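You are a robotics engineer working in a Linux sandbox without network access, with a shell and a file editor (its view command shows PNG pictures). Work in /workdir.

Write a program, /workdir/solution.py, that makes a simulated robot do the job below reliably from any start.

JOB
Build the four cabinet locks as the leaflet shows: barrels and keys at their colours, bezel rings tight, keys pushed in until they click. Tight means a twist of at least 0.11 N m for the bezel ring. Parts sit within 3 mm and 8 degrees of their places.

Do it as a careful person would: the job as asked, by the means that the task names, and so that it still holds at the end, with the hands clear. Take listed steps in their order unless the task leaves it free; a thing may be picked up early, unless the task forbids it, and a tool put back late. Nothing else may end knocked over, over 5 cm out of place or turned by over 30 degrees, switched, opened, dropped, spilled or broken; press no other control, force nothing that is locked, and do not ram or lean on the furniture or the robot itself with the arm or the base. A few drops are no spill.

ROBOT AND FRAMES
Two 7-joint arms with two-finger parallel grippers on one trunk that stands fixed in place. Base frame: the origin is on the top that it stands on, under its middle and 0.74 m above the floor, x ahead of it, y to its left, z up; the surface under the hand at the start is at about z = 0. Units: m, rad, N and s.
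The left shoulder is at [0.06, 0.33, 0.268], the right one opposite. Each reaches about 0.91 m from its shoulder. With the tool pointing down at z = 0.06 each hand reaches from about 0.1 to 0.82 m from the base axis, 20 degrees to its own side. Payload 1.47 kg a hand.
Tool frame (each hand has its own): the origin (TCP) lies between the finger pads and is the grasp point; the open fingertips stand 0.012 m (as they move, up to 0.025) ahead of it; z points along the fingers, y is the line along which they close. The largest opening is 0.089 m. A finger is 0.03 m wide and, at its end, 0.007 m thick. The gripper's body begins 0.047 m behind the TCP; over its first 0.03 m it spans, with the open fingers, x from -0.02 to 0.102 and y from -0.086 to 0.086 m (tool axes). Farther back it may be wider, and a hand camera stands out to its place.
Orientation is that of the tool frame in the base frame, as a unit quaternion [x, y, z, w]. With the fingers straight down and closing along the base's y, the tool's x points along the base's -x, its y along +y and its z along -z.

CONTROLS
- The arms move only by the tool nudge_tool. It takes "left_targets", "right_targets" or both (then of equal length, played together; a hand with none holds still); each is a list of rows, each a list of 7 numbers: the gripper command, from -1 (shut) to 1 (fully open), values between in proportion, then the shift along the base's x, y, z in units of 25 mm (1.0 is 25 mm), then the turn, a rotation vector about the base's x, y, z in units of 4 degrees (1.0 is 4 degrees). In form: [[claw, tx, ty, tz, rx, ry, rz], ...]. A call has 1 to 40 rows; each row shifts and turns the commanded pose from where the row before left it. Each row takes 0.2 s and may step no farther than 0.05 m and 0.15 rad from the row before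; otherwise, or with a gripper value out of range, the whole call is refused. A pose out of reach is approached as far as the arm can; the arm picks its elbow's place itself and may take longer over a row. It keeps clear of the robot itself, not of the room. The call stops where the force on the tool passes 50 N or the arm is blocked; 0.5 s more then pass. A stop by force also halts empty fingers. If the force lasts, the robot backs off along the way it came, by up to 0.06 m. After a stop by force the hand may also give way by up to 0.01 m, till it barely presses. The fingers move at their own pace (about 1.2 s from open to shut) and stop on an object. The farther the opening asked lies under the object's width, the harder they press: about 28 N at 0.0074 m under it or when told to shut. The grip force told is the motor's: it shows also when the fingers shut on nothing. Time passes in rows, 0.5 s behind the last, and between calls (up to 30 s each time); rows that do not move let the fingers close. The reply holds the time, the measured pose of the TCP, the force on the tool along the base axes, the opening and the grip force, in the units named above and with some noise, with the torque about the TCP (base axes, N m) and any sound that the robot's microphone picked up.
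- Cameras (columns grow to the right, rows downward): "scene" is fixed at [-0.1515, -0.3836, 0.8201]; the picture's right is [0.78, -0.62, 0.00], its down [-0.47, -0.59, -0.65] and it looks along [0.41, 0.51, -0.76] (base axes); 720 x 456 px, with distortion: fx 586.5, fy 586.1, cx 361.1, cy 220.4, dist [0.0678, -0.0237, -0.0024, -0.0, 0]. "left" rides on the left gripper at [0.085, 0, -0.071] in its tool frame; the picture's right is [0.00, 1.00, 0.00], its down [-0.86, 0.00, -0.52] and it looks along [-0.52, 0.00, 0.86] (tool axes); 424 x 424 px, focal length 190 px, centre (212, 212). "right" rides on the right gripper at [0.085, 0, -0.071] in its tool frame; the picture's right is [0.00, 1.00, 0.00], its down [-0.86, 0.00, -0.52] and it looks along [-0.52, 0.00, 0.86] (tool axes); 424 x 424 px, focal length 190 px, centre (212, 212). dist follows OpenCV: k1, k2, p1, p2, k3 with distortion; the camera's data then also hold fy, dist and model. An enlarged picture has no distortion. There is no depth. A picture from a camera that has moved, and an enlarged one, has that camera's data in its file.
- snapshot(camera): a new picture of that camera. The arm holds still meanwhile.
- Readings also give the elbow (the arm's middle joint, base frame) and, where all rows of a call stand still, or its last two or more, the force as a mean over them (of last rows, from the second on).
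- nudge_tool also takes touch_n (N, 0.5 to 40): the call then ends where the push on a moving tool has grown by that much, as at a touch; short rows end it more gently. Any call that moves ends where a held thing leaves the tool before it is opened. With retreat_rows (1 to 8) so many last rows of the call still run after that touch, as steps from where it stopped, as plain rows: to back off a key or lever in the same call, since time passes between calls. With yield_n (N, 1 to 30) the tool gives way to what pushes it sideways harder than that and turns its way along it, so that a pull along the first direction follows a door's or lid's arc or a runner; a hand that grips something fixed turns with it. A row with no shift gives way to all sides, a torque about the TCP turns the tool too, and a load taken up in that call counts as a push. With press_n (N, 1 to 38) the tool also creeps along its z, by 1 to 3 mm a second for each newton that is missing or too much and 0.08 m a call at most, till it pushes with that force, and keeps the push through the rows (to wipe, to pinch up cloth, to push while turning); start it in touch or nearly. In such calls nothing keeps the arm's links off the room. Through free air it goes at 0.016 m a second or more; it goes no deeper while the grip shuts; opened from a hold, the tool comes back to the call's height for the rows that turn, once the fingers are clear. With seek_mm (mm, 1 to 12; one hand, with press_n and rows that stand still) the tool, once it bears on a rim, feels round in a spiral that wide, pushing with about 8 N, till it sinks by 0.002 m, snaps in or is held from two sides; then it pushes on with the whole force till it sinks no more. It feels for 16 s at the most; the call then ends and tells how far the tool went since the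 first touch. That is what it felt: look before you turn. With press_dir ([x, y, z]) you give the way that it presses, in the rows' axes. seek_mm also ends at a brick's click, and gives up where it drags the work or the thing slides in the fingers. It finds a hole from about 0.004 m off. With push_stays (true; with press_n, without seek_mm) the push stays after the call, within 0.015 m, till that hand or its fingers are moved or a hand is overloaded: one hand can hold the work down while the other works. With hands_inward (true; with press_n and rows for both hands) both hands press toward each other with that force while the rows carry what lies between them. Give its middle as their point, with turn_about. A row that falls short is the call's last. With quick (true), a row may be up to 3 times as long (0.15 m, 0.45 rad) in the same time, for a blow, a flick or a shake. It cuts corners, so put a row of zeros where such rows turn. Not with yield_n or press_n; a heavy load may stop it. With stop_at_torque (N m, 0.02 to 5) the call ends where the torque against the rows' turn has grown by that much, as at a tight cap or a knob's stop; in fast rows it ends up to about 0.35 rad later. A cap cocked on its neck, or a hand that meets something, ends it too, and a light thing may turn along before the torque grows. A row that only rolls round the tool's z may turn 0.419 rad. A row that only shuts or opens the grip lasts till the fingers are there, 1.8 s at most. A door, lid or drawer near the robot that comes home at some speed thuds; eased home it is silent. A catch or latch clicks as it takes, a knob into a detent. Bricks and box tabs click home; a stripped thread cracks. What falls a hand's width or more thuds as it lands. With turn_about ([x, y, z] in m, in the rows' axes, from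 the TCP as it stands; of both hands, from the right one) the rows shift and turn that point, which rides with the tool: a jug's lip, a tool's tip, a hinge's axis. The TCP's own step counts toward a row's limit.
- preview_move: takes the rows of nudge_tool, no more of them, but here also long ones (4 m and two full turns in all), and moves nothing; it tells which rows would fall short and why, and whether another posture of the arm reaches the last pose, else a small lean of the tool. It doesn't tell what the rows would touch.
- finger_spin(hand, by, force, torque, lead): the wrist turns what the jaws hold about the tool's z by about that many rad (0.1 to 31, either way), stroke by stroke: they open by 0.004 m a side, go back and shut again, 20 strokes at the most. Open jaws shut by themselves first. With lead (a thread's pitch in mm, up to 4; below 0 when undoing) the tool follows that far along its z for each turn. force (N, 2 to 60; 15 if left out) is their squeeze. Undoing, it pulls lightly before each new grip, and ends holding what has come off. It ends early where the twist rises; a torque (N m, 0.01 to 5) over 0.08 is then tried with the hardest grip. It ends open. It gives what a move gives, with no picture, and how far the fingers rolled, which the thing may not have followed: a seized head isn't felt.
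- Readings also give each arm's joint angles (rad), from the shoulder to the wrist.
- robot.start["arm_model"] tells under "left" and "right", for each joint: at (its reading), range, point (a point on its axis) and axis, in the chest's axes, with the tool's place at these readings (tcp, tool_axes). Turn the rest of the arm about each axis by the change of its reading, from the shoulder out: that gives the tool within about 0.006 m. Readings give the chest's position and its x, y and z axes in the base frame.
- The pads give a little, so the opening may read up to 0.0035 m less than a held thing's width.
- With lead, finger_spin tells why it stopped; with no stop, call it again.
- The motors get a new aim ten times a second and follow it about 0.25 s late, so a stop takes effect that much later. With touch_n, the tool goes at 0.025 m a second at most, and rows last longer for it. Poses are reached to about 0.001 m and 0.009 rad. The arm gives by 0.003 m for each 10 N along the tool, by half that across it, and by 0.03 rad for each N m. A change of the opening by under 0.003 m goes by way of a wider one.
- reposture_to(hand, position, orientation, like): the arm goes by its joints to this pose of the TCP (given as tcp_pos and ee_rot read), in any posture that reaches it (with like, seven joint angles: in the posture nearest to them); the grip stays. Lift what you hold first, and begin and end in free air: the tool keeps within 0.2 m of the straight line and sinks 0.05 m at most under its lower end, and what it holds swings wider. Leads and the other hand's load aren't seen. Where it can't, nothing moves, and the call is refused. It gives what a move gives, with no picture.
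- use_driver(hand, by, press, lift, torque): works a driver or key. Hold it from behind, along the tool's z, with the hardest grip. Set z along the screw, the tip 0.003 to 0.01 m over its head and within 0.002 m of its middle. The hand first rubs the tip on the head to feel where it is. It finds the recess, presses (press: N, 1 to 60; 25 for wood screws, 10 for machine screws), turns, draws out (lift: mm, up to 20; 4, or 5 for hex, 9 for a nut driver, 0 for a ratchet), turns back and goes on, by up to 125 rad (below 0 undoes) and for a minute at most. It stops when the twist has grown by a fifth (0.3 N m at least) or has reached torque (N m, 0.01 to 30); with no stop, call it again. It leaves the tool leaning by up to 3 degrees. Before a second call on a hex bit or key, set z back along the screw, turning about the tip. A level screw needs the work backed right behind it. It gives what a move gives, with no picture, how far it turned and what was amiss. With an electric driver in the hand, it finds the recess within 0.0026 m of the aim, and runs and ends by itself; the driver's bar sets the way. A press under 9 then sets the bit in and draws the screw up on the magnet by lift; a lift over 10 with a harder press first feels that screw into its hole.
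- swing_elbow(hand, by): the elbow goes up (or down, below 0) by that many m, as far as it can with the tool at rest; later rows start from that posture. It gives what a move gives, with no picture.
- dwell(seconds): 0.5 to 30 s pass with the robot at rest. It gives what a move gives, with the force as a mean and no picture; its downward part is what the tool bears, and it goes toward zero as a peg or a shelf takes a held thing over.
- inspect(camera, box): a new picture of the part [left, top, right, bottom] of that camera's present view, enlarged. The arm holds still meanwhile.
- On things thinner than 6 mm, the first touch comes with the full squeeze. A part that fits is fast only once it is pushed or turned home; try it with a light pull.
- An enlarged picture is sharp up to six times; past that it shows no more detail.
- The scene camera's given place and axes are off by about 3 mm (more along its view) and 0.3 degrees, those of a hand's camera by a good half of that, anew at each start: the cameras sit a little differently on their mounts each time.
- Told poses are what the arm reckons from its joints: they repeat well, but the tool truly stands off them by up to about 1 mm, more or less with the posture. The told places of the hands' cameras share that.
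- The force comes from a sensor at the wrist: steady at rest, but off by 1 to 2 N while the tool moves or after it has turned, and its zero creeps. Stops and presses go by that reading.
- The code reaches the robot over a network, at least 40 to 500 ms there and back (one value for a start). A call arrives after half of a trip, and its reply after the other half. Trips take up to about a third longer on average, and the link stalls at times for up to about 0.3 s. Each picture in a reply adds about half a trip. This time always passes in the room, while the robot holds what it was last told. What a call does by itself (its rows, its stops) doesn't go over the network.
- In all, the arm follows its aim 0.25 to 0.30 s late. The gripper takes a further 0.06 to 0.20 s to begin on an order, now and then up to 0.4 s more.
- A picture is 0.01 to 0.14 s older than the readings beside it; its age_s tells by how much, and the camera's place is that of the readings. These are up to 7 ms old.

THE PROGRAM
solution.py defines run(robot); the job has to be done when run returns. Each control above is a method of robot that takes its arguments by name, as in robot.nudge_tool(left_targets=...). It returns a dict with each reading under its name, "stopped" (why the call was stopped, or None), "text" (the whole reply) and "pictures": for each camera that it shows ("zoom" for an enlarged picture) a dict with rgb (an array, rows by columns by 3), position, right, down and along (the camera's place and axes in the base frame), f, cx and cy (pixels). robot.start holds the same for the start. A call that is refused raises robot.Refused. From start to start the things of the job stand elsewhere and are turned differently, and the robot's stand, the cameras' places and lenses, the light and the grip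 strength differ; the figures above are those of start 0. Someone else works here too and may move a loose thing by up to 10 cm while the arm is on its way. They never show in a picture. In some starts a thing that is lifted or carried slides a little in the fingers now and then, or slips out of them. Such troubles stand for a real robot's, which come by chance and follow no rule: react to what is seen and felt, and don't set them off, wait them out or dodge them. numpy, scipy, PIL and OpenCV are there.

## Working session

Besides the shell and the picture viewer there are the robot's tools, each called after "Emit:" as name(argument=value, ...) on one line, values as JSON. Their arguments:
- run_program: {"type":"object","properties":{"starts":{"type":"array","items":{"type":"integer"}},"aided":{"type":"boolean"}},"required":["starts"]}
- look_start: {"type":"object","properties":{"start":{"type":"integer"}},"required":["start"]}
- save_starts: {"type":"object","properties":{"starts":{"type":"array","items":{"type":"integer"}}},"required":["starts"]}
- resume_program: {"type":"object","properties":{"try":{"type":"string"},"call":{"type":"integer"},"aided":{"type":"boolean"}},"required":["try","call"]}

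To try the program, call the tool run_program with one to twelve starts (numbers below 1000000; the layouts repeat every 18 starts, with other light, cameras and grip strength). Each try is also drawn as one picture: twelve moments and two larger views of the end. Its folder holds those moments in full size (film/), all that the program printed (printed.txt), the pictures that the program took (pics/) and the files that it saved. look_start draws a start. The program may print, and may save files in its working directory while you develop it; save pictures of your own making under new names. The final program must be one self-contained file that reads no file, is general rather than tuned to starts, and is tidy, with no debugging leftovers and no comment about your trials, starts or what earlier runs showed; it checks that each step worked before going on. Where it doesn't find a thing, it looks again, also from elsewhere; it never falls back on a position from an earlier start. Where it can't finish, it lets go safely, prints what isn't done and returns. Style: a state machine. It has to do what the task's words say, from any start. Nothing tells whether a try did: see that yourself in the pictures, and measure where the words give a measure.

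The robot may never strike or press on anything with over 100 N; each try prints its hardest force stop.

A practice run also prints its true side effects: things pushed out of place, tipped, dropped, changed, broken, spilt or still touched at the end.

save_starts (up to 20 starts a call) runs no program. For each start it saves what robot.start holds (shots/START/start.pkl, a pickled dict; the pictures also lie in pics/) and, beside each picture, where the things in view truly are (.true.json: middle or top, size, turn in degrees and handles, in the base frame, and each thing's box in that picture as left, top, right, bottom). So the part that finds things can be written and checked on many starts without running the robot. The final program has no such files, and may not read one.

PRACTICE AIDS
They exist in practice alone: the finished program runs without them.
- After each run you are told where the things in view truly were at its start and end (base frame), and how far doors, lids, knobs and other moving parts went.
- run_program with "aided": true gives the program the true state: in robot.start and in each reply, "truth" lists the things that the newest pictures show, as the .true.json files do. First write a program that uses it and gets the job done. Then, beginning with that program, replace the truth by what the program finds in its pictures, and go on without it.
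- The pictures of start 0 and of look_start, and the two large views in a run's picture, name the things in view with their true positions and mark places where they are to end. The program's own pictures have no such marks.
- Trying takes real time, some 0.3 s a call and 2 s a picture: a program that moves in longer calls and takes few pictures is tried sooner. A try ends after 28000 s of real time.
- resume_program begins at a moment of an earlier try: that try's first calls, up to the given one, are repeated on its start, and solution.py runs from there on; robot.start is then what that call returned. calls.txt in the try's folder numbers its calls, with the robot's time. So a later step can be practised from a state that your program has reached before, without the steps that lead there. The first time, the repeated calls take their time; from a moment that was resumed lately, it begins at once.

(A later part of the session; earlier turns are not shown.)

```bash
cd /workdir && cat src/40* src/50*
```

```text
# ---------------------------------------------------------------------------- the arms

TIP = 0.025
FULL_OPENING = 0.089
DOWN = np.diag([-1.0, 1.0, -1.0, 1.0])


class Mishap(Exception):
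    """A step did not go as it should."""


def tool_turn(yaw, pitch=0.0):
    """The tool pointing down, turned by yaw, then leant so that pitch lowers its camera."""
    return turn(Z, yaw) @ turn(Y, -pitch) @ DOWN


def block(low, high, spacing):
    """Points on the surface of a box that is given in mm."""
    ticks = [np.linspace(a, b, int(np.ceil((b - a) / s)) + 1)
             for a, b, s in zip(low, high, np.broadcast_to(spacing, 3))]
    points = np.array(list(itertools.product(*ticks)))
    return points[((points == low) | (points == high)).any(1)] * MM


def box_planes(pose, low, high):
    normals = np.r_[pose[:3, :3].T, -pose[:3, :3].T]
    return np.c_[normals, np.r_[high, -np.array(low)] + normals @ at(pose)]


def finger_points(shut, opened):
    """Points around the room that the fingers sweep between two openings, in the tool frame."""
    inner, outer = shut / MM / 2, opened / MM / 2
    side = np.r_[block((-15, inner, -14), (15, outer + 6.5, 25), (3.75, 4, 6.5)),
                 block((-8, outer + 7, -20), (8, outer + 13, 17), (5.5, 6, 7.5))]
    return np.r_[side, side * [1, -1, 1]]


def body_points(opened):
    """Points on the gripper's linkage, body and camera, in the tool frame."""
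    half = opened / MM / 2
    side = np.r_[block((-14, half, -34), (14, half + 22, -20), 14),
                 block((-18, half + 20, -47), (18, half + 38, -34), 18),
                 block((-20, half + 30, -77), (20, min(half + 52, 88), -47), 15)]
    return np.r_[side, side * [1, -1, 1], block((-22, -50, -77), (22, 50, -47), 15),
                 block((-38, -52, -160), (38, 52, -77), 19), block((30, -24, -102), (105, 24, -55), 15)]


class Arm:
    """One arm's kinematics and its shape as balls.  All methods work on stacks of postures."""

    def __init__(self, start, name):
        model = start["arm_model"][name]
        chest = shift(start["chest position"])
        self.zero, self.limits = np.array(model["at"]), np.array(model["range"])
        self.points, self.axes = carry(chest, np.array(model["point"])), unit(np.array(model["axis"]))
        self.tool = chest @ shift(model["tcp"])
        self.tool[:3, :3] = np.array(model["tool_axes"]).T
        self.shoulder = self.points[1]
        self.side = 1 if name == "left" else -1
        out, down = self.side * self.axes, self.tool[:3, 2]
        elbow, wrist, upper = self.points[3], self.points[4], unit(self.points[2] - self.shoulder)
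        fore = self.axes[4] * np.sign(self.axes[4] @ (wrist - elbow))
        balls = [(0, self.shoulder * [1, 1, s], radius)
                 for s, radius in ((0.1, 0.065), (0.28, 0.065), (0.46, 0.058), (0.64, 0.055), (0.82, 0.05), (1, 0.055))]
        balls += [(1, self.shoulder - 0.06 * out[1] + s * upper, 0.05) for s in (0, 0.07)]
        balls += [(2, self.shoulder + s * upper, 0.05) for s in (0.13, 0.19, 0.25)]
        self.trunk = len(balls)
        balls += [(3, elbow, 0.052), (3, elbow + 0.06 * out[3], 0.05),
                  (3, wrist - 0.3 * fore + 0.045 * out[3], 0.045)]
        balls += [(4, wrist - s * fore, 0.045) for s in (0.26, 0.2, 0.14)]
        balls += [(4, wrist - s * fore + 0.05 * out[5], 0.04) for s in (0.08, 0)]
        balls += [(5, wrist, 0.045)] + [(5, at(self.tool) - s * down, 0.043) for s in (0.27, 0.22, 0.18)]
        self.links, self.centres, self.radii = (np.array(column) for column in zip(*balls))

    def chain(self, postures):
        """How each link stands against the posture in which the model was given."""
        total, frames = np.eye(4), []
        for point, axis, change in zip(self.points, self.axes, (postures - self.zero).T):
            cross = np.cross(np.eye(3), axis)
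            joint = np.tile(np.eye(4), (len(postures), 1, 1))
            joint[:, :3, :3] += (np.multiply.outer(np.sin(change), cross)
                                 + np.multiply.outer(1 - np.cos(change), cross @ cross))
            joint[:, :3, 3] = point - joint[:, :3, :3] @ point
            total = total @ joint
            frames.append(total)
        return np.stack(frames, 1)

    def shape(self, postures):
        """The tool's poses and the centres of the arm's balls."""
        frames = self.chain(postures)
        links = frames[:, self.links]
        return frames[:, 6] @ self.tool, np.einsum("nbij,bj->nbi", links[..., :3, :3], self.centres) + at(links)

    def postures_for(self, poses, swing=0.0, flipped=False):
        """Like solve, from scratch, with the elbow swung so far and the wrist bent either way."""
        postures = np.tile([0, 0, swing, 2.3, 0, 0.8, 0], (len(poses), 1))
        bearing = np.radians(heading((at(poses) - 0.2 * poses[:, :3, 2] - self.shoulder).T))
        postures[:, 0] = bearing * self.axes[0, 2] - swing
        left = self.shape(postures)[0][:, :3, :3].transpose(0, 2, 1) @ poses[:, :3, :3]
        roll = np.arctan2(left[:, 1, 0] - left[:, 0, 1], left[:, 0, 0] + left[:, 1, 1])
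        postures[:, 6] = roll * np.sign(self.axes[6] @ self.tool[:3, 2])
        postures = self.solve(poses, postures)[0]
        if flipped:
            postures[:, 4:] = postures[:, 4:] * [1, -1, 1] + [np.pi, 0, np.pi]
        postures[:, 4:] = (postures[:, 4:] + np.pi) % (2 * np.pi) - np.pi
        return self.solve(poses, postures)

    def solve(self, poses, seeds):
        """Postures near the seeds that reach the poses, and which of them do."""
        postures, free = np.array(seeds, float), [0, 1, 3, 4, 5, 6]
        for _ in range(12):
            frames = self.chain(postures)
            tools = frames[:, 6] @ self.tool
            spin = Rotation.from_matrix(poses[:, :3, :3] @ tools[:, :3, :3].transpose(0, 2, 1))
            error = np.c_[at(poses) - at(tools), 0.3 * spin.as_rotvec()]
            if norm(error, axis=1).max() < 1e-4:
                break
            axes = np.einsum("njab,jb->nja", frames[..., :3, :3], self.axes)
            points = np.einsum("njab,jb->nja", frames[..., :3, :3], self.points) + at(frames)
            rates = np.concatenate([np.cross(axes, at(tools)[:, None] - points), 0.3 * axes], 2)[:, free]
            step = np.linalg.solve(rates @ rates.transpose(0, 2, 1) + 2e-5 * np.eye(6),
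                                   rates @ error[..., None])[..., 0]
            postures[:, free] += step / np.maximum(1, abs(step).max(1, keepdims=True) / 0.4)
        return postures, (norm(error, axis=1) < 5e-4) & (self.leeway(postures).min(1) > 0.04)

    def leeway(self, postures):
        """How far each joint is from its nearer stop; the wrist roll keeps a reserve."""
        room = np.minimum(postures - self.limits[:, 0], self.limits[:, 1] - postures)
        return room - [0, 0, 0, 0, 0, 0, 0.2]

    def strain(self, postures):
        """A cost for postures near a stop, with the wrist rolled far or the arm or wrist stretched."""
        near_stop = np.maximum(0, 1 - self.leeway(postures) / [0.3, 0.3, 0.3, 0.2, 0.3, 0.3, 0.9]).sum(1)
        stretched = np.maximum(0, 1.2 - postures[:, 3]) + 4 * np.maximum(0, 0.4 - abs(postures[:, 5]))
        return near_stop + stretched + 0.3 * abs(postures[:, 4]) + abs(postures[:, 2])


class Hand:
    """One hand of the robot: its latest readings, the pose it was sent to, and its moves."""

    def __init__(self, robot, name):
        self.robot, self.name, self.arm = robot, name, Arm(robot.start, name)
        self.take(robot.start)
        self.aim, self.opening = self.pose, FULL_OPENING
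        self.lens = robot.start["pictures"][name]
        self.mount, self.skew, self.grey = inv(self.pose) @ camera_pose(self.lens), np.eye(4), BENCH_GREY
        self.load, self.held, self.span, self.turn_score = None, np.eye(4), 0.0, 0.0
        aside = [0.27, 0.01, 0.1] if name == "left" else [0.25, -0.2, 0.08]
        self.rest_pose = shift(self.arm.shoulder + aside) @ tool_turn(150 * self.arm.side)
        self.rest, self.trail = self.arm.postures_for(self.rest_pose[None])[0][0], []

    def take(self, reply):
        self.pose = shift(reply[self.name + "_tcp_pos"])
        self.pose[:3, :3] = Rotation.from_quat(reply[self.name + "_ee_rot"]).as_matrix()
        self.posture = np.array(reply[self.name + "_joint angles"])
        self.force = np.array(reply[self.name + "_contact_force"])
        self.width = reply[self.name + "_grip_width"]
        self.stopped, self.text = reply.get("stopped"), reply.get("text", "")
        if "out of reach" in self.text and not self.stopped:
            self.stopped = "the pose is out of its reach"
        if "left the tool" in (self.stopped or ""):
            self.span = np.inf
        return self.stopped

    def row(self, step):
        return np.r_[2 * self.opening / FULL_OPENING - 1, step[:3] / 0.025, np.degrees(step[3:]) / 4].tolist()

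    def can_follow(self, poses):
        """Asks the robot whether it can go on from the first of these poses, where it stands, through the others."""
        rows = [self.row(step_between(*pair)) for pair in zip(poses, poses[1:])]
        return not rows or "fall short" not in self.robot.preview_move(**{self.name + "_targets": rows})["text"]

    def glide(self, target, stride=0.025, **options):
        """Moves straight to the target; gives the reason if the robot stopped short."""
        step = step_between(self.aim, target)
        count = min(int(np.ceil(max(norm(step[:3]) / stride, np.degrees(norm(step[3:])) / 6, 1))), 40)
        rows = [self.row(step / count)] * count
        self.take(self.robot.nudge_tool(**{self.name + "_targets": rows}, **options))
        way = unit(step[:3])
        if self.stopped and "touch_n" in options:
            target = shift(way * (way @ (at(self.pose) - at(target)))) @ target
        elif self.stopped:
            target = self.pose
        self.aim = target
        return self.stopped

    def move(self, *targets):
        """Moves through free air from one target to the next."""
        for target in targets:
            if self.glide(target):
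                raise Mishap(f"the {self.name} hand was stopped: {self.stopped}")

    def feel(self, target, force, stride=2 * MM):
        """Moves down to the target until it meets that force; gives how far above it it stopped."""
        self.glide(target, stride, touch_n=force)
        return self.pose[2, 3] - target[2, 3]

    def screw(self, turns, pitch, **options):
        """Spins what is between the fingers along its thread; gives whether the twist rose as asked."""
        self.take(self.robot.finger_spin(hand=self.name, by=2 * np.pi * turns,
                                         lead=float(np.sign(turns)) * pitch / MM, **options))
        self.aim, self.opening = self.pose, self.width
        return "rose to the torque" in self.text

    def holds(self):
        return abs(self.width - self.span) < 3 * MM

    def set_opening(self, opening):
        if opening != self.opening:
            self.opening = opening
            self.glide(self.aim)

    def reposture(self, pose, posture):
        self.take(self.robot.reposture_to(
            hand=self.name, position=at(pose).tolist(), like=posture.tolist(),
            orientation=Rotation.from_matrix(pose[:3, :3]).as_quat().tolist()))
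        self.aim = self.pose if self.stopped else pose
        return self.stopped

    def photo(self, point, field):
        """An enlarged view of a square of that size around the point."""
        local = carry(inv(self.pose @ self.mount @ self.skew), point)
        size = self.lens["rgb"].shape[0]
        half = int(np.clip(self.lens["f"] * field / 2 / local[2], size / 12, size / 2))
        middle = np.array([self.lens["cx"], self.lens["cy"]]) + self.lens["f"] * local[:2] / local[2]
        u, v = np.clip(middle, half, size - half).astype(int).tolist()
        reply = self.robot.inspect(camera=self.name, box=[u - half, v - half, u + half, v + half])
        picture = reply["pictures"]["zoom"]
        pads = [box_planes(self.pose @ turn(Z, side), [-0.016, self.width / 2, -0.05],
                           [0.016, self.width / 2 + 0.014, TIP + MM]) for side in (0, 180)]
        return View(picture["rgb"], camera_pose(picture) @ self.skew, picture["f"],
                    (picture["cx"], picture["cy"]), pads if local[2] < 0.35 else (), self.grey, self)


def camera_pose(picture):
    pose = np.eye(4)
    pose[:3] = np.array([picture[key] for key in ("right", "down", "along", "position")]).T
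    return pose


# ---------------------------------------------------------------------------- free room

MAP_CORNER, MAP_SIZE = np.array([-0.2, -0.8]), (1000, 1500)
MARGINS = (1, 3, 6, 10, 50)
HUB = np.array([0.3, 0.0, 0.0])
LEAFLET_WIDTH, LEAFLET_DEPTH, LEAFLET_HEIGHT = 0.42, 0.19, 0.266
MAST_BAR = box_planes(np.eye(4), [-0.11, -0.026, 0.09], [0.072, 0.026, 0.12])
MAST_BALLS = np.array([[0, 0, 0.03, 0.025], [0, 0, 0.07, 0.025]]
                      + [[-0.19 * (z - 0.115), 0, z, 0.035] for z in np.arange(0.13, 0.8, 0.05)])


def leaflet_planes(pose, width=LEAFLET_WIDTH):
    """The wedge that the leaflet's stand takes up behind the middle of its foot."""
    face = pose[:3, :3] @ unit(np.array([-LEAFLET_HEIGHT, 0, LEAFLET_DEPTH]))
    return np.r_[box_planes(pose, [0, -width / 2, -1], [LEAFLET_DEPTH, width / 2, LEAFLET_HEIGHT]),
                 [np.r_[face, face @ at(pose) + 4 * MM]]]


def cells(points):
    return np.clip(((points[..., :2] - MAP_CORNER) / MM + 0.5).astype(np.int32), 0, np.array(MAP_SIZE) - 1)


def stamp(heights, points):
    """Raises the map under a convex piece to the height of its top."""
    hull = cv2.convexHull(np.int32(cells(points)))[:, 0]
    (x0, y0), (x1, y1) = hull.min(0), hull.max(0) + 1
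    patch = np.zeros((x1 - x0, y1 - y0), np.float32)
    cv2.fillConvexPoly(patch, np.int32(hull - [x0, y0])[:, ::-1].copy(), float(points[:, 2].max()))
    heights[x0:x1, y0:y1] = np.maximum(heights[x0:x1, y0:y1], patch)


def height_at(heights, points):
    index = cells(points)
    return heights[index[..., 0], index[..., 1]]


def ball_gaps(points, centres, radii):
    """For each point of each stack, the distance to the nearest ball."""
    points, centres, radii = (a.astype(np.float32) for a in (points, centres, radii))
    squares = ((points ** 2).sum(-1)[..., None] + (centres ** 2).sum(-1)[..., None, :]
               - 2 * points @ np.swapaxes(centres, -1, -2))
    return (np.sqrt(np.maximum(squares, 0)) - radii).min(-1)


class Room:
    """What the arms must keep clear of, and the choice of postures and ways that do."""

    def __init__(self, hands):
        self.hands = hands
        self.floor = np.zeros(MAP_SIZE, np.float32)
        stamp(self.floor, raised(circle(0.046), 0.09))
        for hand in hands:
            stamp(self.floor, raised(circle(0.084) + hand.arm.shoulder[:2], 0.045))
        self.walls = [np.array([[0, -1, 0, -0.49]]), np.array([[-1, 0, 0, -0.68]])]
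        self.leaflet = leaflet_planes(shift(0.39 * X), 2)
        self.furnish([])

    def furnish(self, pieces):
        """Maps the heights of the floor and these pieces, widened by each of the margins."""
        heights = self.floor.copy()
        for points in pieces:
            stamp(heights, points)
        self.heights = []
        for growth in np.diff((0,) + MARGINS):
            form = cv2.MORPH_ELLIPSE if growth < 10 else cv2.MORPH_RECT
            heights = cv2.dilate(heights, cv2.getStructuringElement(form, (2 * growth + 1,) * 2))
            self.heights.append(heights)

    def headroom(self, tools, points, margin, lowest=0.0):
        """How high the lowest of the tool's points is over the map, for each pose."""
        spots = points @ np.swapaxes(tools[:, :3, :3], 1, 2) + at(tools)[:, None]
        return (spots[..., 2] - np.maximum(lowest, height_at(self.heights[MARGINS.index(margin)], spots))).min(1)

    def crowding(self, tools, fingers, body):
        """A cost for tool poses close to things on the bench; infinite where they would touch."""
        cost = np.where(self.headroom(tools, fingers, 1) > MM, 0, np.inf)
        free = np.isfinite(cost)
        if free.any():
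            tools = tools[free]
            over = self.headroom(tools, body, 10)
            cost[free] += (2 * (self.headroom(tools, fingers, 3) < MM) + (self.headroom(tools, fingers, 6) < MM)
                           + np.where(over > 3 * MM, np.maximum(0, 1.5 - over / 0.01), np.inf))
        return cost

    def other(self, hand):
        return next(h for h in self.hands if h is not hand)

    def gaps(self, hand, postures, points, other_posture):
        """How much more than needed the arm and the tool's points keep from all that stands up."""
        arm, other = hand.arm, self.other(hand).arm
        tools, balls = arm.shape(postures)
        spots = points @ np.swapaxes(tools[:, :3, :3], 1, 2) + at(tools)[:, None]
        other_tool, other_balls = (a[0] for a in other.shape(other_posture[None]))
        other_hand = carry(other_tool, np.array([[0, 0, -0.09], [0.07, 0, -0.08], [0, 0, -0.02]]))
        centres = np.r_[MAST_BALLS[:, :3], other_balls, other_hand]
        radii = np.r_[MAST_BALLS[:, 3], other.radii, 0.09, 0.05, 0.07]
        moving = np.concatenate([spots, balls[:, 6:]], 1)
        sizes = np.r_[np.zeros(len(points)), arm.radii[6:] + 0.008]
        gaps = ball_gaps(moving, centres, radii) - np.where(sizes, 0.032, 0.02)
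        for planes, margin in [(MAST_BAR, 0.009), (self.leaflet, 0.015)] + [(w, 0.02) for w in self.walls]:
            gaps = np.minimum(gaps, (moving @ planes[:, :3].T - planes[:, 3]).max(-1) - margin)
        own = ball_gaps(np.concatenate([spots, balls[:, -4:]], 1), balls[:, :arm.trunk], arm.radii[:arm.trunk])
        own -= np.r_[np.zeros(len(points)), arm.radii[-4:]] + 0.02
        limbs = balls[:, arm.trunk:]
        low = limbs[..., 2] - arm.radii[arm.trunk:] - height_at(self.heights[-1], limbs) - 0.01
        return np.c_[gaps - sizes, own, low].min(1)

    def follow(self, hand, chains, points, branch):
        """For chains of poses that the arm can pass: their numbers, first postures and costs."""
        entries, good = hand.arm.postures_for(chains[:, 0], *branch)
        postures, costs = entries.copy(), np.zeros(len(chains))
        for link in range(chains.shape[1]):
            index = np.flatnonzero(good)
            if len(index):
                after, reached = hand.arm.solve(chains[index, link], postures[index])
                gaps = self.gaps(hand, after, points, self.other(hand).rest)
                good[index] = reached & (gaps > 0) & (abs(after - postures[index]).max(1) < 0.8)
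                costs[index] += (hand.arm.strain(after) + np.maximum(0, 1 - gaps / 0.03)) / chains.shape[1]
                postures[index] = after
        costs += abs(entries - hand.posture) @ [0.2, 0.2, 0.2, 0.2, 0.2, 0.2, 0.1]
        return zip(np.flatnonzero(good), entries[good], costs[good])

    def options(self, hands, chains, costs, points, shelf=100):
        """Yields (hand, chain number, first posture) for chains of poses, good ones first."""
        order = np.argsort(costs, kind="stable")[:np.isfinite(costs).sum()]
        for branches in (((0, False), (0, True)), ((-0.6, False), (0.6, False))):
            for first in range(0, len(order), shelf):
                index = order[first:first + shelf]
                found = [(cost + costs[index[i]], hand, index[i], entry)
                         for hand, branch in itertools.product(hands, branches)
                         for i, entry, cost in self.follow(hand, chains[index], points, branch)]
                for option in sorted(found, key=lambda option: option[0]):
                    yield option[1:]

    def passable(self, hand, first, last, points):
        """Whether the arm can go from one posture to the other, all joints at once."""
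        postures = np.linspace(first, last, int(abs(last - first).max() / 0.03) + 4)
        gaps = np.minimum(self.gaps(hand, postures, points, self.other(hand).posture),
                          self.headroom(hand.arm.shape(postures)[0], points, 10, 0.04) - 0.015)
        gained = np.minimum(np.maximum.accumulate(gaps), np.maximum.accumulate(gaps[::-1])[::-1])
        return (gaps > np.minimum(0, gained - 2 * MM)).all()

    def route(self, hand, pose, posture):
        """Stops (pose, posture) on a free way to the pose: straight, else higher up; or None."""
        points = tool_points(hand)
        middle = np.array([shift(HUB + [-0.03, 0.1 * hand.arm.side, 0.3]) @ tool_turn(140 * hand.arm.side)])
        middle = (middle[0], hand.arm.postures_for(middle)[0][0])

        def stop_over(low_pose, low_posture, lift):
            high = shift(lift * Z + 0.3 * lift * unit((HUB - at(low_pose)) * [1, 1, 0])) @ low_pose
            postures, good = hand.arm.solve(high[None], low_posture[None])
            good &= self.gaps(hand, postures, points, self.other(hand).posture) > 0
            return [(high, postures[0])] if lift and good[0] else []

        lifts = (0, 0.04, 0.1, 0.2)
        leave = {lift: stop_over(hand.pose, hand.posture, lift) for lift in lifts}
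        arrive = {lift: stop_over(pose, posture, lift) for lift in lifts}
        known = {}
        for between, (up, down) in itertools.product(([], [middle]), sorted(itertools.product(lifts, lifts), key=sum)):
            stops = leave[up] + between + arrive[down] + [(pose, posture)]
            for first, last in zip([hand.posture] + [stop[1] for stop in stops], [stop[1] for stop in stops]):
                leg = first.tobytes() + last.tobytes()
                if leg not in known:
                    known[leg] = self.passable(hand, first, last, points)
                if not known[leg]:
                    break
            else:
                return stops
        return None

    def hop(self, hand, pose, posture, splits=2):
        """One leg of a route, done in thirds if the robot refuses it whole; gives whether it got there."""
        start = (hand.aim, hand.posture)
        try:
            if hand.reposture(pose, posture):
                raise Mishap(f"the {hand.name} arm was stopped: {hand.stopped}")
        except hand.robot.Refused:
            thirds = np.linspace(hand.posture, posture, 4)[1:3]
            stops = [*zip(hand.arm.shape(thirds)[0], thirds), (pose, posture)]
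            return splits > 0 and all(self.hop(hand, *stop, splits - 1) for stop in stops)
        hand.trail.append(start)
        return True

    def travel(self, hand, pose, posture):
        """Takes the hand to the pose; False where there is no way or the robot refuses it."""
        stops = self.route(hand, pose, posture)
        return stops is not None and all(self.hop(hand, *stop) for stop in stops)

    def park(self, hand):
        """Takes the arm to its rest, if need be back along the way it came."""
        for stop in hand.trail[:-12:-1] + [(hand.rest_pose, hand.rest)]:
            if abs(hand.posture - hand.rest).max() < 0.15 or self.travel(hand, hand.rest_pose, hand.rest):
                return
            self.travel(hand, *stop)

    def reach(self, options, chains, tries=25):
        """Goes to the start of the first option that works; gives (hand, index) or None."""
        in_vain = []
        fresh = ((hand, index, posture) for hand, index, posture in options
                 if not any(hand is other and abs(posture - failed).max() < 0.2 for other, failed in in_vain))
        for hand, index, posture in itertools.islice(fresh, tries):
            self.park(self.other(hand))
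            if self.travel(hand, chains[index, 0], posture) and hand.can_follow(chains[index]):
                return hand, index
            in_vain.append((hand, posture))
        return None


def tool_points(hand, opening=None):
    """Points on the hand and on what it holds, in the tool frame."""
    opening = hand.width if opening is None else opening
    load = [carry(hand.held, piece)[::3] for piece in hand.load.kind.pieces] if hand.load else []
    return np.concatenate([finger_points(opening, opening)[::4], body_points(opening)] + load)
```

```bash
cd /workdir && cat src/60* src/70* src/80*
```

```text
# ---------------------------------------------------------------------------- the fixed things

COLOURS = ("red", "yellow", "green", "blue")
BOARD_HEIGHT = 0.008


def blobs(view, colour, height):
    """The outlines of the picture's patches of that colour, laid on a level plane."""
    mask = cv2.morphologyEx(view.tint(colour).astype(np.uint8), cv2.MORPH_OPEN, np.ones((3, 3), np.uint8))
    contours = cv2.findContours(mask, cv2.RETR_EXTERNAL, cv2.CHAIN_APPROX_NONE)[0]
    return [view.on_level(contour[:, 0], height)[:, :2].astype(np.float32) for contour in contours]


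def find_fixture(views):
    """The fixture's pose, tried from every patch of colour that has a colour mark's size."""
    best, best_score = None, 80
    firmness, reaches = doubt((9, 9, 2), (0.2, 0.2, 4)), (7, 5, 3, 2, 1.5)
    for view, colour in itertools.product(views, COLOURS):
        for blob in blobs(view, colour, PATCH[2]):
            middle, sides, degrees = cv2.minAreaRect(blob / MM)
            if abs(min(sides) - 15.5) > 3 or abs(max(sides) - 25.5) > 3:
                continue
            for flip, y in itertools.product((0, 180), NEST_ROW):
                pose = (shift(np.r_[middle, 0] * MM) @ turn(Z, degrees + flip + 90 * (sides[0] > sides[1]))
                        @ shift([-PATCH[0], -y * MM, 0]))
                pose = fit([view], FIXTURE, pose, firmness, reaches)
                if support(view, FIXTURE, pose) < 0.5:
                    continue
                score = sum((support(other, FIXTURE, fit([other], FIXTURE, pose, firmness, reaches)) - 0.45)
                            * other.edges(FIXTURE, pose)[3].sum() for other in views)
                if score > best_score:
                    best, best_score = levelled(pose), score
    return best


def levelled(pose):
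    return shift(at(pose) * [1, 1, 0]) @ turn(Z, heading(pose[:3, 0]))


def mark_colours(views, fixture):
    """The colour of the mark at each nest, or None unless all four show."""
    shares = np.zeros((4, 4))
    for view, (n, y), (c, colour) in itertools.product(views, enumerate(NEST_ROW), enumerate(COLOURS)):
        points = carry(fixture, PATCH + block((-5, y - 10, 0), (5, y + 10, 0.1), 2.5))
        if view.shows(points).all():
            shares[n, c] = max(shares[n, c], sample(view.tint(colour), view.project(points)).mean())
    order = max(itertools.permutations(range(4)), key=lambda order: shares[range(4), order].sum())
    return [COLOURS[c] for c in order] if np.sort(shares[range(4), order])[1] > 0.3 else None


def find_leaflet(views):
    """The pose of the middle of the leaflet's foot, x pointing behind it, from its rim,
    which is brighter and less blue than the bench."""
    slope = unit(np.array([LEAFLET_DEPTH, 0, LEAFLET_HEIGHT]))
    rim = [(y * Y, slope) for y in np.linspace(-0.19, 0.19, 16)]
    rim += [(side * LEAFLET_WIDTH / 2 * Y + s * slope, -side * Y)
            for side in (-1, 1) for s in np.linspace(0.02, 0.1, 5)]
    rim, inward = (np.array(column) for column in zip(*rim))
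    papers = [np.dstack([view.logs.min(2), 2 * (view.logs[..., 0] - view.logs[..., 2])]) for view in views]

    def contrast(places, step):
        poses = np.array([shift([x, y, 0]) @ turn(Z, yaw) for x, y, yaw in places])
        sides = [points @ poses[:, :3, :3].transpose(0, 2, 1) + at(poses)[:, None]
                 for points in (rim + step * inward, rim - step * inward)]
        total, count = 0, 0
        for view, paper in zip(views, papers):
            shown = view.shows(sides[0]) & view.shows(sides[1])
            inside, outside = (sample(paper, view.project(points)) for points in sides)
            total, count = total + shown * np.clip((inside - outside).min(-1), -0.05, 0.25), count + shown
        return (total / np.maximum(count, 1)).mean(1)

    places = np.array(list(itertools.product(np.arange(0.3, 0.68, 0.015), np.arange(-0.4, 0.4, 0.02), range(-24, 25, 4))))
    place = places[contrast(places, 0.012).argmax()]
    for step in (0.006, 0.003):
        places = place + np.array(list(itertools.product(range(-4, 5), repeat=3))) * step * [0.5, 0.8, 150]
        scores = contrast(places, step)
        place = places[scores > scores.max() - 0.003].mean(0)
    return shift([place[0], place[1], 0]) @ turn(Z, place[2]) if scores.max() > 0.06 else None


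def find_boards(views):
    """The corner points of the wooden boards."""
    wood = np.zeros(MAP_SIZE, np.float32)
    for view in views:
        for blob in blobs(view, "wood", BOARD_HEIGHT):
            if cv2.contourArea(blob / MM) > 900 and blob[:, 0].min() > 0.02:
                stamp(wood, raised(blob, 1))
    contours = cv2.findContours(wood.astype(np.uint8), cv2.RETR_EXTERNAL, cv2.CHAIN_APPROX_SIMPLE)[0]
    return [raised(cv2.boxPoints(cv2.minAreaRect(contour))[:, ::-1] * MM + MAP_CORNER, BOARD_HEIGHT)
            for contour in contours]


def calibrate(views, fixture):
    """How a camera truly sits against its told pose, from views of the fixture; also its pose."""
    told, skew, guess = [view.camera for view in views], np.eye(4), fixture
    firm_fixture, firm_skew = doubt((9, 9, 0.05), (0.1, 0.1, 2)), doubt((2, 2, 3), (0.25, 0.25, 0.25))
    for view in views:
        apparent = slide(view.coarse(at(fixture), 0.7 * MM), FIXTURE, fixture, 0.012)[1]
        view.camera = shift(at(fixture) - at(apparent)) @ view.camera
    for reach in (2.5, 2, 1.5, 1, 0.8, 0.8):
        matrix, vector = np.zeros((12, 12)), np.zeros(12)
        matrix[:6, :6], vector[:6] = firm_fixture, firm_fixture @ step_between(fixture, guess)
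        matrix[6:, 6:] = firm_skew
        for view, camera in zip(views, told):
            axes, lever = camera[:3, :3], np.cross(np.eye(3), at(fixture) - at(camera))
            effect = np.c_[np.eye(6), np.block([[-axes, lever @ axes], [np.zeros((3, 3)), -axes]])]
            stiffness, force = pull(view, FIXTURE, fixture, reach * MM)
            present = effect[:, 6:] @ step_between(np.eye(4), inv(camera) @ view.camera)
            matrix += effect.T @ stiffness @ effect
            vector += effect.T @ (force + stiffness @ present)
        solution = np.linalg.solve(matrix, vector)
        fixture, skew = nudged(fixture, solution[:6]), nudged(np.eye(4), solution[6:])
        for view, camera in zip(views, told):
            view.camera = camera @ skew
    return skew, fixture


# ---------------------------------------------------------------------------- the parts

def leaning(lean, step=15, spin=0):
    """A part's orientations when it leans that far, to every side."""
    return [turn(Z, way) @ turn(Y, lean) @ turn(Z, spin) for way in range(0, 360, step)]


class Kind:
    """A sort of part.

    rests: groups of orientations in which it may lie, the upright ones first;
    ends: its foot and top along z, in mm; paint: points of its coloured piece;
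    usual: how much of its outline normally shows.
    """

    def __init__(self, name, shape, ends, usual, rests, paint=None):
        self.name, self.shape, self.usual, self.rests, self.paint = name, shape, usual, rests, paint
        self.foot, self.top = np.array(ends) * MM
        self.pieces = shape.pieces()

    def depth(self, pose):
        """How far the part reaches below its origin when it is turned like that."""
        return -min((np.concatenate(self.pieces) @ pose[2, :3]).min(), self.foot * pose[2, 2])


UPRIGHT = [np.eye(4)]
HOUSINGS = Kind("housing", HOUSING, (-17.5, 17.8), 150, [UPRIGHT, leaning(20, 45), leaning(72), leaning(100)])
BARRELS = Kind("barrel", BARREL, (-17, 17), 95, [UPRIGHT, leaning(25, 45), leaning(68), leaning(88), leaning(108)],
               np.concatenate(BARREL.pieces()[2:]))
RINGS = Kind("bezel ring", RING, (-6.5, 6.5), 135,
             [UPRIGHT, leaning(22, 45), leaning(90), leaning(158, 45) + [turn(Y, 180)]])
KEYS = Kind("key", KEY, (-40, 11), 100,
            [leaning(0)[:12], leaning(25, 30, 90), leaning(65, 15, 90), leaning(88, 15, 90), leaning(105, 15, 90)],
            BOW.pieces()[0])
CUPS = Kind("cup", CUP, (-7, 7), 70, [UPRIGHT])
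HOLDERS = Kind("key holder", HOLDER, (-40, -17), 1, [])
NESTS = Kind("nest", NEST, (-12, 0), 100, [])
SEATED_HOUSINGS = Kind("housing", SEATED_HOUSING, (-17.5, 17.8), 150, [])
SEATED_BARRELS = Kind("barrel", SEATED_BARREL, (-17, 17), 150, [], BARRELS.paint)
SEATED_KEYS = Kind("key", BOW, (-40, 11), 50, [], KEYS.paint)
SORTS = [(HOUSINGS, None), (RINGS, None)] + list(itertools.product((BARRELS, KEYS), COLOURS))


class Part:
    def __init__(self, kind, colour, pose, score=0.0):
        self.kind, self.colour, self.pose, self.score = kind, colour, pose, score

    @property
    def sort(self):
        return self.kind, self.colour

    def pieces(self):
        return [carry(self.pose, piece) for piece in self.kind.pieces]

    def level(self):
        """The height of its lowest point."""
        return self.pose[2, 3] - self.kind.depth(self.pose)

    def among(self, others):
        """Whether it takes up the same place as one of the others."""
        return any(norm((at(self.pose) - at(other.pose))[:2]) < 0.013 for other in others)

    def __str__(self):
        return f"{self.colour} {self.kind.name}" if self.colour else self.kind.name


def likeness(view, kind, colour, pose):
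    """0..1 for how well the picture's colours and shades suit the part at that pose."""
    if colour:
        inside = silhouette(view.project(carry(pose, kind.paint)), view.size[::-1])
        near, far = (cv2.dilate(inside, np.ones((3, 3), np.uint8), iterations=int(r / view.grain(at(pose))) + 1)
                     for r in (0.8 * MM, 3 * MM))
        tint, around = view.tint(colour), far - near
        filled, spilt = ((tint * zone).sum() / (zone.sum() + 1) for zone in (inside, around))
        return float(np.clip(2.5 * filled - 0.2, 0, 1) * np.clip(1.25 - spilt, 0.3, 1))
    if kind in (RINGS, NESTS) or angle(pose[:3, 2], view.eye - at(pose)) > 55:
        return 1.0
    hole, rim, near = (np.median(view.tones(carry(pose, raised(circle(r * MM), kind.top))).mean(1))
                       for r in (5.6, 9.1, 24))
    if kind is CUPS:
        return float(np.clip(1 + 5 * (near - rim), 0, 1))
    return float(np.clip(4 * (rim - hole) - 0.2, 0, 1) * np.clip(1.6 + 4 * (rim - near), 0.4, 1))


class Finder:
    """Finds parts in views of one spot.  Edges of the known (shape, pose) pairs count for little."""

    def __init__(self, views, floor, known=()):
        self.views, self.floor = views, floor
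        self.explained = [np.concatenate([np.zeros((0, 4))] + [np.hstack(view.edges(shape, pose)[1:3])
                                                               for shape, pose in known]) for view in views]

    def rate(self, kind, colour, pose):
        """0..1 for how well the views bear out that such a part is at this pose."""
        scores = [support(view, kind.shape, pose, explained) * likeness(view, kind, colour, pose)
                  * min(1, 0.4 + 0.6 * view.edges(kind.shape, pose)[3].sum() / kind.usual)
                  for view, explained in zip(self.views, self.explained)]
        return (np.mean(scores) + min(scores)) / 2

    def refine(self, kind, colour, pose):
        """Fits a rough pose to the views; gives the part with its score."""
        firmness, small = doubt((6, 6, 4), (10, 10, 10)), [view.coarse(at(pose)) for view in self.views]
        if len(small) > 1:
            spots = [at(slide(view, kind.shape, pose, 0.012, colour, kind.paint)[1]) for view in small]
            pose = moved_to(pose, crossing([view.eye for view in small], spots))
        found = fit(small, kind.shape, pose, firmness, (3, 2.2, 1.6, 1.2))
        if small != self.views:
            found = fit(self.views, kind.shape, pose, firmness, (1.2, 0.9, 0.7, 0.5, 0.5), found)
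        return Part(kind, colour, found, self.rate(kind, colour, found))

    def guess(self, view, kind, colour, rests, point, reach):
        """The rough pose, out of these orientations, that suits a view best near a point; or None."""
        small = view.coarse(point)
        if colour and small.tint_around(colour, small.project(point), int((reach + 0.02) / small.grain(point))).sum() < 15:
            return None
        score, pose = max((slide(small, kind.shape, moved_to(rest, point), reach, colour, kind.paint) for rest in rests),
                          key=lambda match: match[0])
        holder = BOARD_HEIGHT if kind is KEYS and tilt(pose) < 30 else 0
        level = np.clip(height_at(self.floor, at(pose)), holder, 0.01) + kind.depth(pose)
        return moved_to(pose, view.on_level(view.project(at(pose)), level)[0]) if score > 0.22 else None

    def candidates(self, sorts, point, reach, groups=slice(None)):
        """Parts of these sorts that may be near the point, the likeliest first."""
        parts = [self.refine(kind, colour, pose)
                 for kind, colour in sorts for view in self.views for rests in kind.rests[groups]
                 for pose in [self.guess(view, kind, colour, rests, point, reach)] if pose is not None]
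        return sorted(parts, key=lambda part: -part.score - 0.04 * (tilt(part.pose) < 6))

    def sightings(self, sorts, groups):
        """Everything in a view from above that may be a part of these sorts."""
        view, ticks = self.views[0], (np.arange(6) + 0.5) / 6
        points = view.on_level(np.array(list(itertools.product(ticks, ticks))) * view.size, 0.02)
        busy = cv2.blur((np.hypot(*view.slopes).mean(2) > 2 * view.faint).astype(np.float32), tuple(view.size // 4))
        return [part for point in points[sample(busy, view.project(points)) > 0.01]
                for part in self.candidates(sorts, point, 0.11 * view.size[0] * view.grain(point), groups)]


# ---------------------------------------------------------------------------- looking around

TILES = [(x, y) for y in (-0.315, -0.105, 0.105, 0.315) for x in (0.09, 0.29, 0.49)]
WIDER_TILES = [(x, y) for y in (-0.6, -0.42, -0.21, 0, 0.21, 0.42) for x in (0, 0.19, 0.39, 0.58)]


class Scout:
    """Takes the cameras around and keeps track of where things are."""

    def __init__(self, hands):
        self.hands, self.room = hands, Room(hands)
        self.fixture, self.colours = None, None
        self.parts, self.fixed = [], []

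    def refresh(self, *without):
        """Brings the room's map up to date, leaving out some parts."""
        self.room.furnish([piece for part in self.parts + self.fixed if part not in without for piece in part.pieces()])

    def finder(self, views):
        known = [(part.kind.shape, part.pose) for part in self.parts + self.fixed]
        return Finder(views, self.room.floor, [(WHOLE_FIXTURE, self.fixture)] + known)

    def photo_from(self, hands, poses, costs, point, field):
        """A view of the point from the best of these tool poses that a hand can reach, or None."""
        poses, hand = np.array(poses), hands[0]
        sight = np.linspace(at(hand.mount), carry(inv(poses[0]), point), 12)[:8]
        points = tool_points(hand, max(h.width for h in hands))
        costs = np.where(self.room.headroom(poses, points, 10) > 0.015, costs, np.inf)
        reached = self.room.reach(self.room.options(hands, poses[:, None], costs, np.r_[points, sight]), poses[:, None])
        return reached and reached[0].photo(point, field)

    def overview(self, spot):
        """A view of the bench around a spot from high above."""
        point, poses, costs = np.r_[spot[:2], 0], [], []
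        inward = (HUB - point) / max(norm(HUB - point), 0.25)
        for lean, roll in itertools.product((0.06, 0.13, 0.22), range(0, 360, 30)):
            way = unit(0.4 * Z + lean * inward)
            poses.append(pointed(shift(point + 0.41 * way) @ tool_turn(roll), -way) @ inv(self.hands[0].mount))
            costs.append(15 * lean + 1.5 * (roll % 90 > 0))
        return self.photo_from(self.hands, poses, costs, point, 0.3)

    def overviews(self, spots):
        return [view for view in map(self.overview, spots) if view]

    def close_look(self, point, unlike=(), hands=None, yaw=None, distance=0.1, field=0.08):
        """A view of a point from near by: from another side than those views, or with that yaw of the tool."""
        poses, costs = [], []
        for way, pitch in itertools.product(range(0, 360, 20), (0, -20, -40, -55, 15)):
            poses.append(shift(point) @ tool_turn(way, pitch) @ shift(-distance * Z))
            sight = at(poses[-1] @ self.hands[0].mount) - point
            costs.append(abs(pitch) / 10 + (0 if yaw is None else abs((way - yaw + 180) % 360 - 180) / 20)
                         + sum(max(0, 35 - angle(sight, view.eye - point)) / 3 for view in unlike))
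        return self.photo_from(hands or self.hands, poses, costs, point, field)

    def map_bench(self, views):
        """Finds the fixture, the boards and the leaflet; False if the fixture does not show."""
        self.fixture = find_fixture(views)
        self.colours = None if self.fixture is None else mark_colours(views, self.fixture)
        if not self.colours:
            return False
        for piece in find_boards(views) + [carry(self.fixture, piece) for piece in FIXTURE.pieces()]:
            stamp(self.room.floor, piece)
        x, y, _ = at(self.fixture)
        self.room.walls = [np.array([[0, -1, 0, -y - 0.595]]), np.array([[-1, 0, 0, -x - 0.45]]),
                           np.array([[0, 1, 0, y - 0.62], [0, 0, 1, LEAFLET_HEIGHT]])]
        leaflet = find_leaflet(views)
        self.room.leaflet = leaflet_planes(shift((x + 0.17) * X), 2) if leaflet is None else leaflet_planes(leaflet)
        self.refresh()
        return True

    def calibrate(self, earlier):
        """Measures each camera's seat and colour cast on the fixture, and corrects the earlier views."""
        found = []
        plate = carry(self.fixture, np.array(list(itertools.product((-12, 0, 12, 22), (-56, 0, 56), [10]))) * MM)
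        for hand in sorted(self.hands, key=lambda hand: -abs(hand.posture - hand.rest).max()):
            views = [self.close_look(at(self.fixture) + 0.016 * Z, (), [hand], hand.arm.side * yaw, distance, field)
                     for distance, field, yaws in ((0.2, 0.24, (20, 140, 260)), (0.1, 0.13, (260, 140, 20)))
                     for yaw in yaws]
            views = [view for view in views if view]
            if not views:
                raise Mishap(f"the {hand.name} camera could not be brought over the fixture")
            skew, fixture = calibrate(views, self.fixture)
            hand.skew, hand.grey = hand.skew @ skew, np.median([view.tones(plate) for view in views], (0, 1))
            found.append(fixture)
            for view in earlier:
                if view.owner is hand:
                    view.camera, view.grey = view.camera @ skew, hand.grey
        self.fixture = levelled(np.mean(found, axis=0))

    def sightings(self, views, sorts, groups, least):
        """What may be parts of these sorts in views from above, the likeliest first."""
        found = [part for view in views for part in self.finder([view]).sightings(sorts, groups)
                 if part.score > least and not behind(at(part.pose)[None], view.eye, self.room.leaflet)[0]]
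        return sorted(found, key=lambda part: -part.score)

    def find_cups(self, views):
        for cup in self.sightings(views, [(CUPS, None)], slice(1), 0.5):
            if height_at(self.room.floor, at(cup.pose)) > 0 and not cup.among(self.fixed):
                self.fixed.append(Part(CUPS, None, shift(at(cup.pose))))
        self.refresh()

    def examine(self, point):
        """Looks at a spot from two sides and notes the part that is there, if any."""
        views = []
        for least in (0.27, 0.36):
            views += filter(None, [self.close_look(point, views)])
            found = [part for part in self.finder(views).candidates(SORTS, point, 0.02) if part.score > least
                     and not part.among(self.parts) and (len(views) < 2 or self.borne(part))]
            if not found:
                return
            point = at(found[0].pose)
        self.note(found[0])

    def borne(self, part):
        """Whether the part rests on something, and neither floats nor sinks into the bench."""
        return -0.006 < part.level() < height_at(self.room.heights[-2], at(part.pose)) + 0.006

    def note(self, part):
        """Adds a loose part; one that stands on a level surface is set straight on it."""
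        axis, surface = part.pose[:3, 2], height_at(self.room.floor, at(part.pose))
        if part.kind is not KEYS:
            part.pose = shift(at(part.pose)) @ turn(Z, heading(axis)) @ turn(Y, tilt(part.pose))
        if tilt(part.pose) < 5 or tilt(part.pose) > 175:
            part.pose = pointed(part.pose, Z * np.sign(axis[2]))
            if abs(part.level() - surface) < 3 * MM:
                part.pose = shift((surface - part.level()) * Z) @ part.pose
            if part.kind is KEYS and part.level() < 0.014 and not part.among(self.fixed):
                self.fixed.append(Part(HOLDERS, None, part.pose))
        if part.kind is HOUSINGS:
            self.fixed = [thing for thing in self.fixed if thing.kind is not CUPS or not part.among([thing])]
        self.parts.append(part)
        self.refresh()

    def forget(self, part):
        self.parts = [other for other in self.parts if other is not part]
        self.refresh()

    def missing(self, wanted):
        return list(collections.Counter(wanted) - collections.Counter(part.sort for part in self.parts))

    def hunt(self, views, wanted):
        """Examines what looks like a wanted part in these views; gives whether all are now known."""
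        for groups, least in ((slice(1), 0.42), (slice(None), 0.25)):
            tried, missing = [], self.missing(wanted)
            for part in self.sightings(views, missing, groups, least):
                missing = self.missing(wanted)
                in_vain = [other for other in tried if not other.among(self.parts)]
                if part.sort in missing and not part.among(self.parts + tried) and len(in_vain) < 3 + len(views) / 2:
                    tried.append(part)
                    self.examine(at(part.pose))
        return not self.missing(wanted)
```

```bash
cd /workdir && cat src/85*
```

```text
# ---------------------------------------------------------------------------- grasps

AROUND = range(0, 360, 15)
PLAY = 0.009
TIP_CORNERS = np.array([[-0.015, 0, TIP, 1], [0.015, 0, TIP, 1]])

# A way to hold a part: the tool's turns about its axis, and in mm the width between the pads,
# the height of the held spot on the axis and how far that should lie behind the fingertips.
Grip = collections.namedtuple("Grip", "spins width height depth cost")
GRIPS = {HOUSINGS: [Grip(AROUND, 21, 16, 14, 0), Grip(AROUND, 28, -1.5, 8, 5)],
         BARRELS: [Grip(AROUND, 14.4, 14.7, 10, 0), Grip(AROUND, 12.8, 0, 8, 5)],
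         RINGS: [Grip(AROUND, 28.6, 4.5, 8, 0), Grip(AROUND, 28.6, -4.5, 8, 3)],
         KEYS: [Grip((0, 180), 6.2, 7, 14, 0), Grip((90, 270), 23.2, 0, 8, 6)]}


def pad_spots(grip):
    """Where on the pads the part may be held, as (cost, point in the tool frame), the best first."""
    spots = [(0.2 * abs(depth - grip.depth) + 0.1 * abs(side) + 0.3 * max(0, 5 - min(depth, 15 - abs(side))) ** 2,
              np.array([side * MM, 0, TIP - depth * MM]))
             for side in (0, -6, 6, -10, 10, -13, 13) for depth in (1.2, 3, 5, 6.5, 8, 10, 14)]
    return sorted(spots, key=lambda spot: spot[0])


def pitch_of(held):
    """How far the tool leans, camera down, when the part that it holds like that is upright."""
    return np.degrees(np.arctan2(-held[..., 0, 2], -held[..., 2, 2]))


def grasps(room, part, pitches):
    """For each way of turning the tool, its best pose on the part; also the widths and costs."""
    tools, widths, costs = [], [], []
    points = np.concatenate(part.pieces())
    for grip in GRIPS[part.kind]:
        width = grip.width * MM
        fingers, body = finger_points(width, width + PLAY), body_points(width + PLAY)
        turns = np.array([part.pose @ shift(grip.height * MM * Z) @ tool_turn(spin, pitch)
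                          for spin in grip.spins for pitch in pitches])
        turns = turns[tilt(turns) > 118]
        best, cost = turns.copy(), np.full(len(turns), np.inf)
        for spot_cost, spot in pad_spots(grip):
            index = np.flatnonzero(cost > spot_cost)
            poses = turns[index] @ shift(-spot)
            x, y, z = np.moveaxis((points - at(poses)[:, None]) @ poses[:, :3, :3], 2, 0)
            clear = ~((abs(y) > width / 2 + 0.5 * MM) & (abs(x) < 0.017) & (z < TIP + 2 * MM)).any(1)
            index, poses = index[clear], poses[clear]
            past_foot = ((inv(part.pose) @ poses)[:, 2] @ TIP_CORNERS.T).min(1) < part.kind.foot
            total = spot_cost + room.crowding(poses, fingers, body) + 5 * past_foot
            better = total < cost[index]
            best[index[better]], cost[index[better]] = poses[better], total[better]
        tools.append(best)
        widths.append(np.full(len(best), width))
        pitch = pitch_of(inv(best) @ part.pose)
        costs.append(cost + grip.cost + (180 - tilt(best)) / 20 + 5 * abs(best[:, 2, 1])
                     + abs(pitch) / 18 + 3 * (pitch > 35) + 3 * (abs(pitch) > 65))
    return np.concatenate(tools), np.concatenate(widths), np.concatenate(costs)


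def approach(tools, clearance=0.03):
    """The way to each tool pose: a pose from which the camera sees the spot, one straight above, itself."""
    hover, near = tools.copy(), tools.copy()
    near[..., 2, 3] += clearance
    hover[..., :3, 3] += (clearance + 0.04) * (Z - tools[..., :3, 2] * [1, 1, 0])
    return np.stack([hover, near, tools], -3)


def shortfall(room, tools, span):
    """How far above these poses the tool has to stop, so that its fingers can open."""
    return np.maximum(0, 1.5 * MM - room.headroom(tools, finger_points(span, span + PLAY), 1))


def release_costs(room, tools, span, slack):
    """A cost for letting go at each of these tool poses, or at most slack above it."""
    short, tools = shortfall(room, tools, span), tools.copy()
    tools[:, 2, 3] += short
    return (room.crowding(tools, finger_points(span, span + PLAY), body_points(span + PLAY))
            + np.where(short > slack, np.inf, short / 0.01))


def free_spots(room, near):
    """Some spots on the bare bench, in easy reach, with room for the fingers all round."""
    spots = raised(np.array(list(itertools.product(np.arange(0.17, 0.46, 0.02), np.arange(-0.4, 0.41, 0.02)))), 0)
    heights = room.heights[MARGINS.index(10)]
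    free = (height_at(heights, spots[:, None] + raised(circle(0.014), 0)) == 0).all(1)
    free &= (height_at(heights, spots[:, None] + raised(circle(0.026), 0)) < 0.012).all(1)
    free &= (spots @ room.leaflet[:, :3].T - room.leaflet[:, 3]).max(1) > 0.05
    for hand in room.hands:
        free &= norm((spots - hand.arm.shoulder)[:, :2], axis=1) > 0.27
    chosen = []
    for spot in sorted(spots[free], key=lambda spot: norm(spot - HUB) + 0.5 * norm(spot - near)):
        if all(norm(spot - other) > 0.05 for other in chosen):
            chosen.append(spot)
    return chosen[:10]


def measure_load(hand):
    """Looks at how the part sits in the fingers; gives whether its turn about its axis is known."""
    part, guess, axes = hand.load, hand.pose @ hand.held, hand.pose[:3, :3]
    if not hand.holds():
        raise Mishap(f"the {part} is no longer in the fingers")
    view, shape = hand.photo(carry(guess, Z * (part.kind.foot + part.kind.top) / 2), 0.07), part.kind.shape
    pose = fit([view], shape, guess, doubt((0.8, 0.5, 0.3), (0.5, 1, 1), axes))
    loose, pads = doubt((2, 0.5, 6), (0.7, 8, 1), axes), carry(hand.pose, (TIP - 0.006) * Z)
    slid = [fit([view.coarse(pads, 0.35 * MM)], shape, guess, loose, (2.5, 1.8, 1.2),
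                shift(-drop * MM * Z) @ turned_about(guess, pads, axes[:, 1], swing))
            for drop in (0, 3, 6, 9) for swing in (0, -10, 10)]
    slid = fit([view], shape, guess, loose, (1, 0.7, 0.5), max(slid, key=lambda pose: support(view, shape, pose)))
    if support(view, shape, slid) > support(view, shape, pose) + 0.08:
        pose = slid
    slant = angle(pose[:3, 2], view.eye - at(pose))
    if part.kind is HOUSINGS and 25 < slant < 70 or part.kind is BARRELS and slant < 70:
        share, spun = fit_spin(view, HOUSING_FOOT if part.kind is HOUSINGS else SLOT, pose, 0.5)
        if share > hand.turn_score:
            pose, hand.turn_score = pose @ turn(Z, heading((inv(pose) @ spun)[:3, 0])), share
    hand.held = inv(hand.pose) @ pose
    return part.kind is KEYS or hand.turn_score > 0.3


def sight(hand, part, reach):
    """Where the hand's camera, from its present pose, sees a part whose height is known; also the view."""
    view, shape = hand.photo(at(part.pose), 0.08), part.kind.shape
    firmness = doubt((4, 4, 0.1), (0.3, 0.3, 3))
    rough = slide(view.coarse(at(part.pose)), shape, part.pose, reach, part.colour, part.kind.paint)[1]
    poses = [fit([view], shape, start, firmness) for start in (part.pose, rough)]
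    seen = [Part(*part.sort, pose, Finder([view], None).rate(*part.sort, pose)) for pose in poses]
    return max(seen, key=lambda part: part.score), view
```

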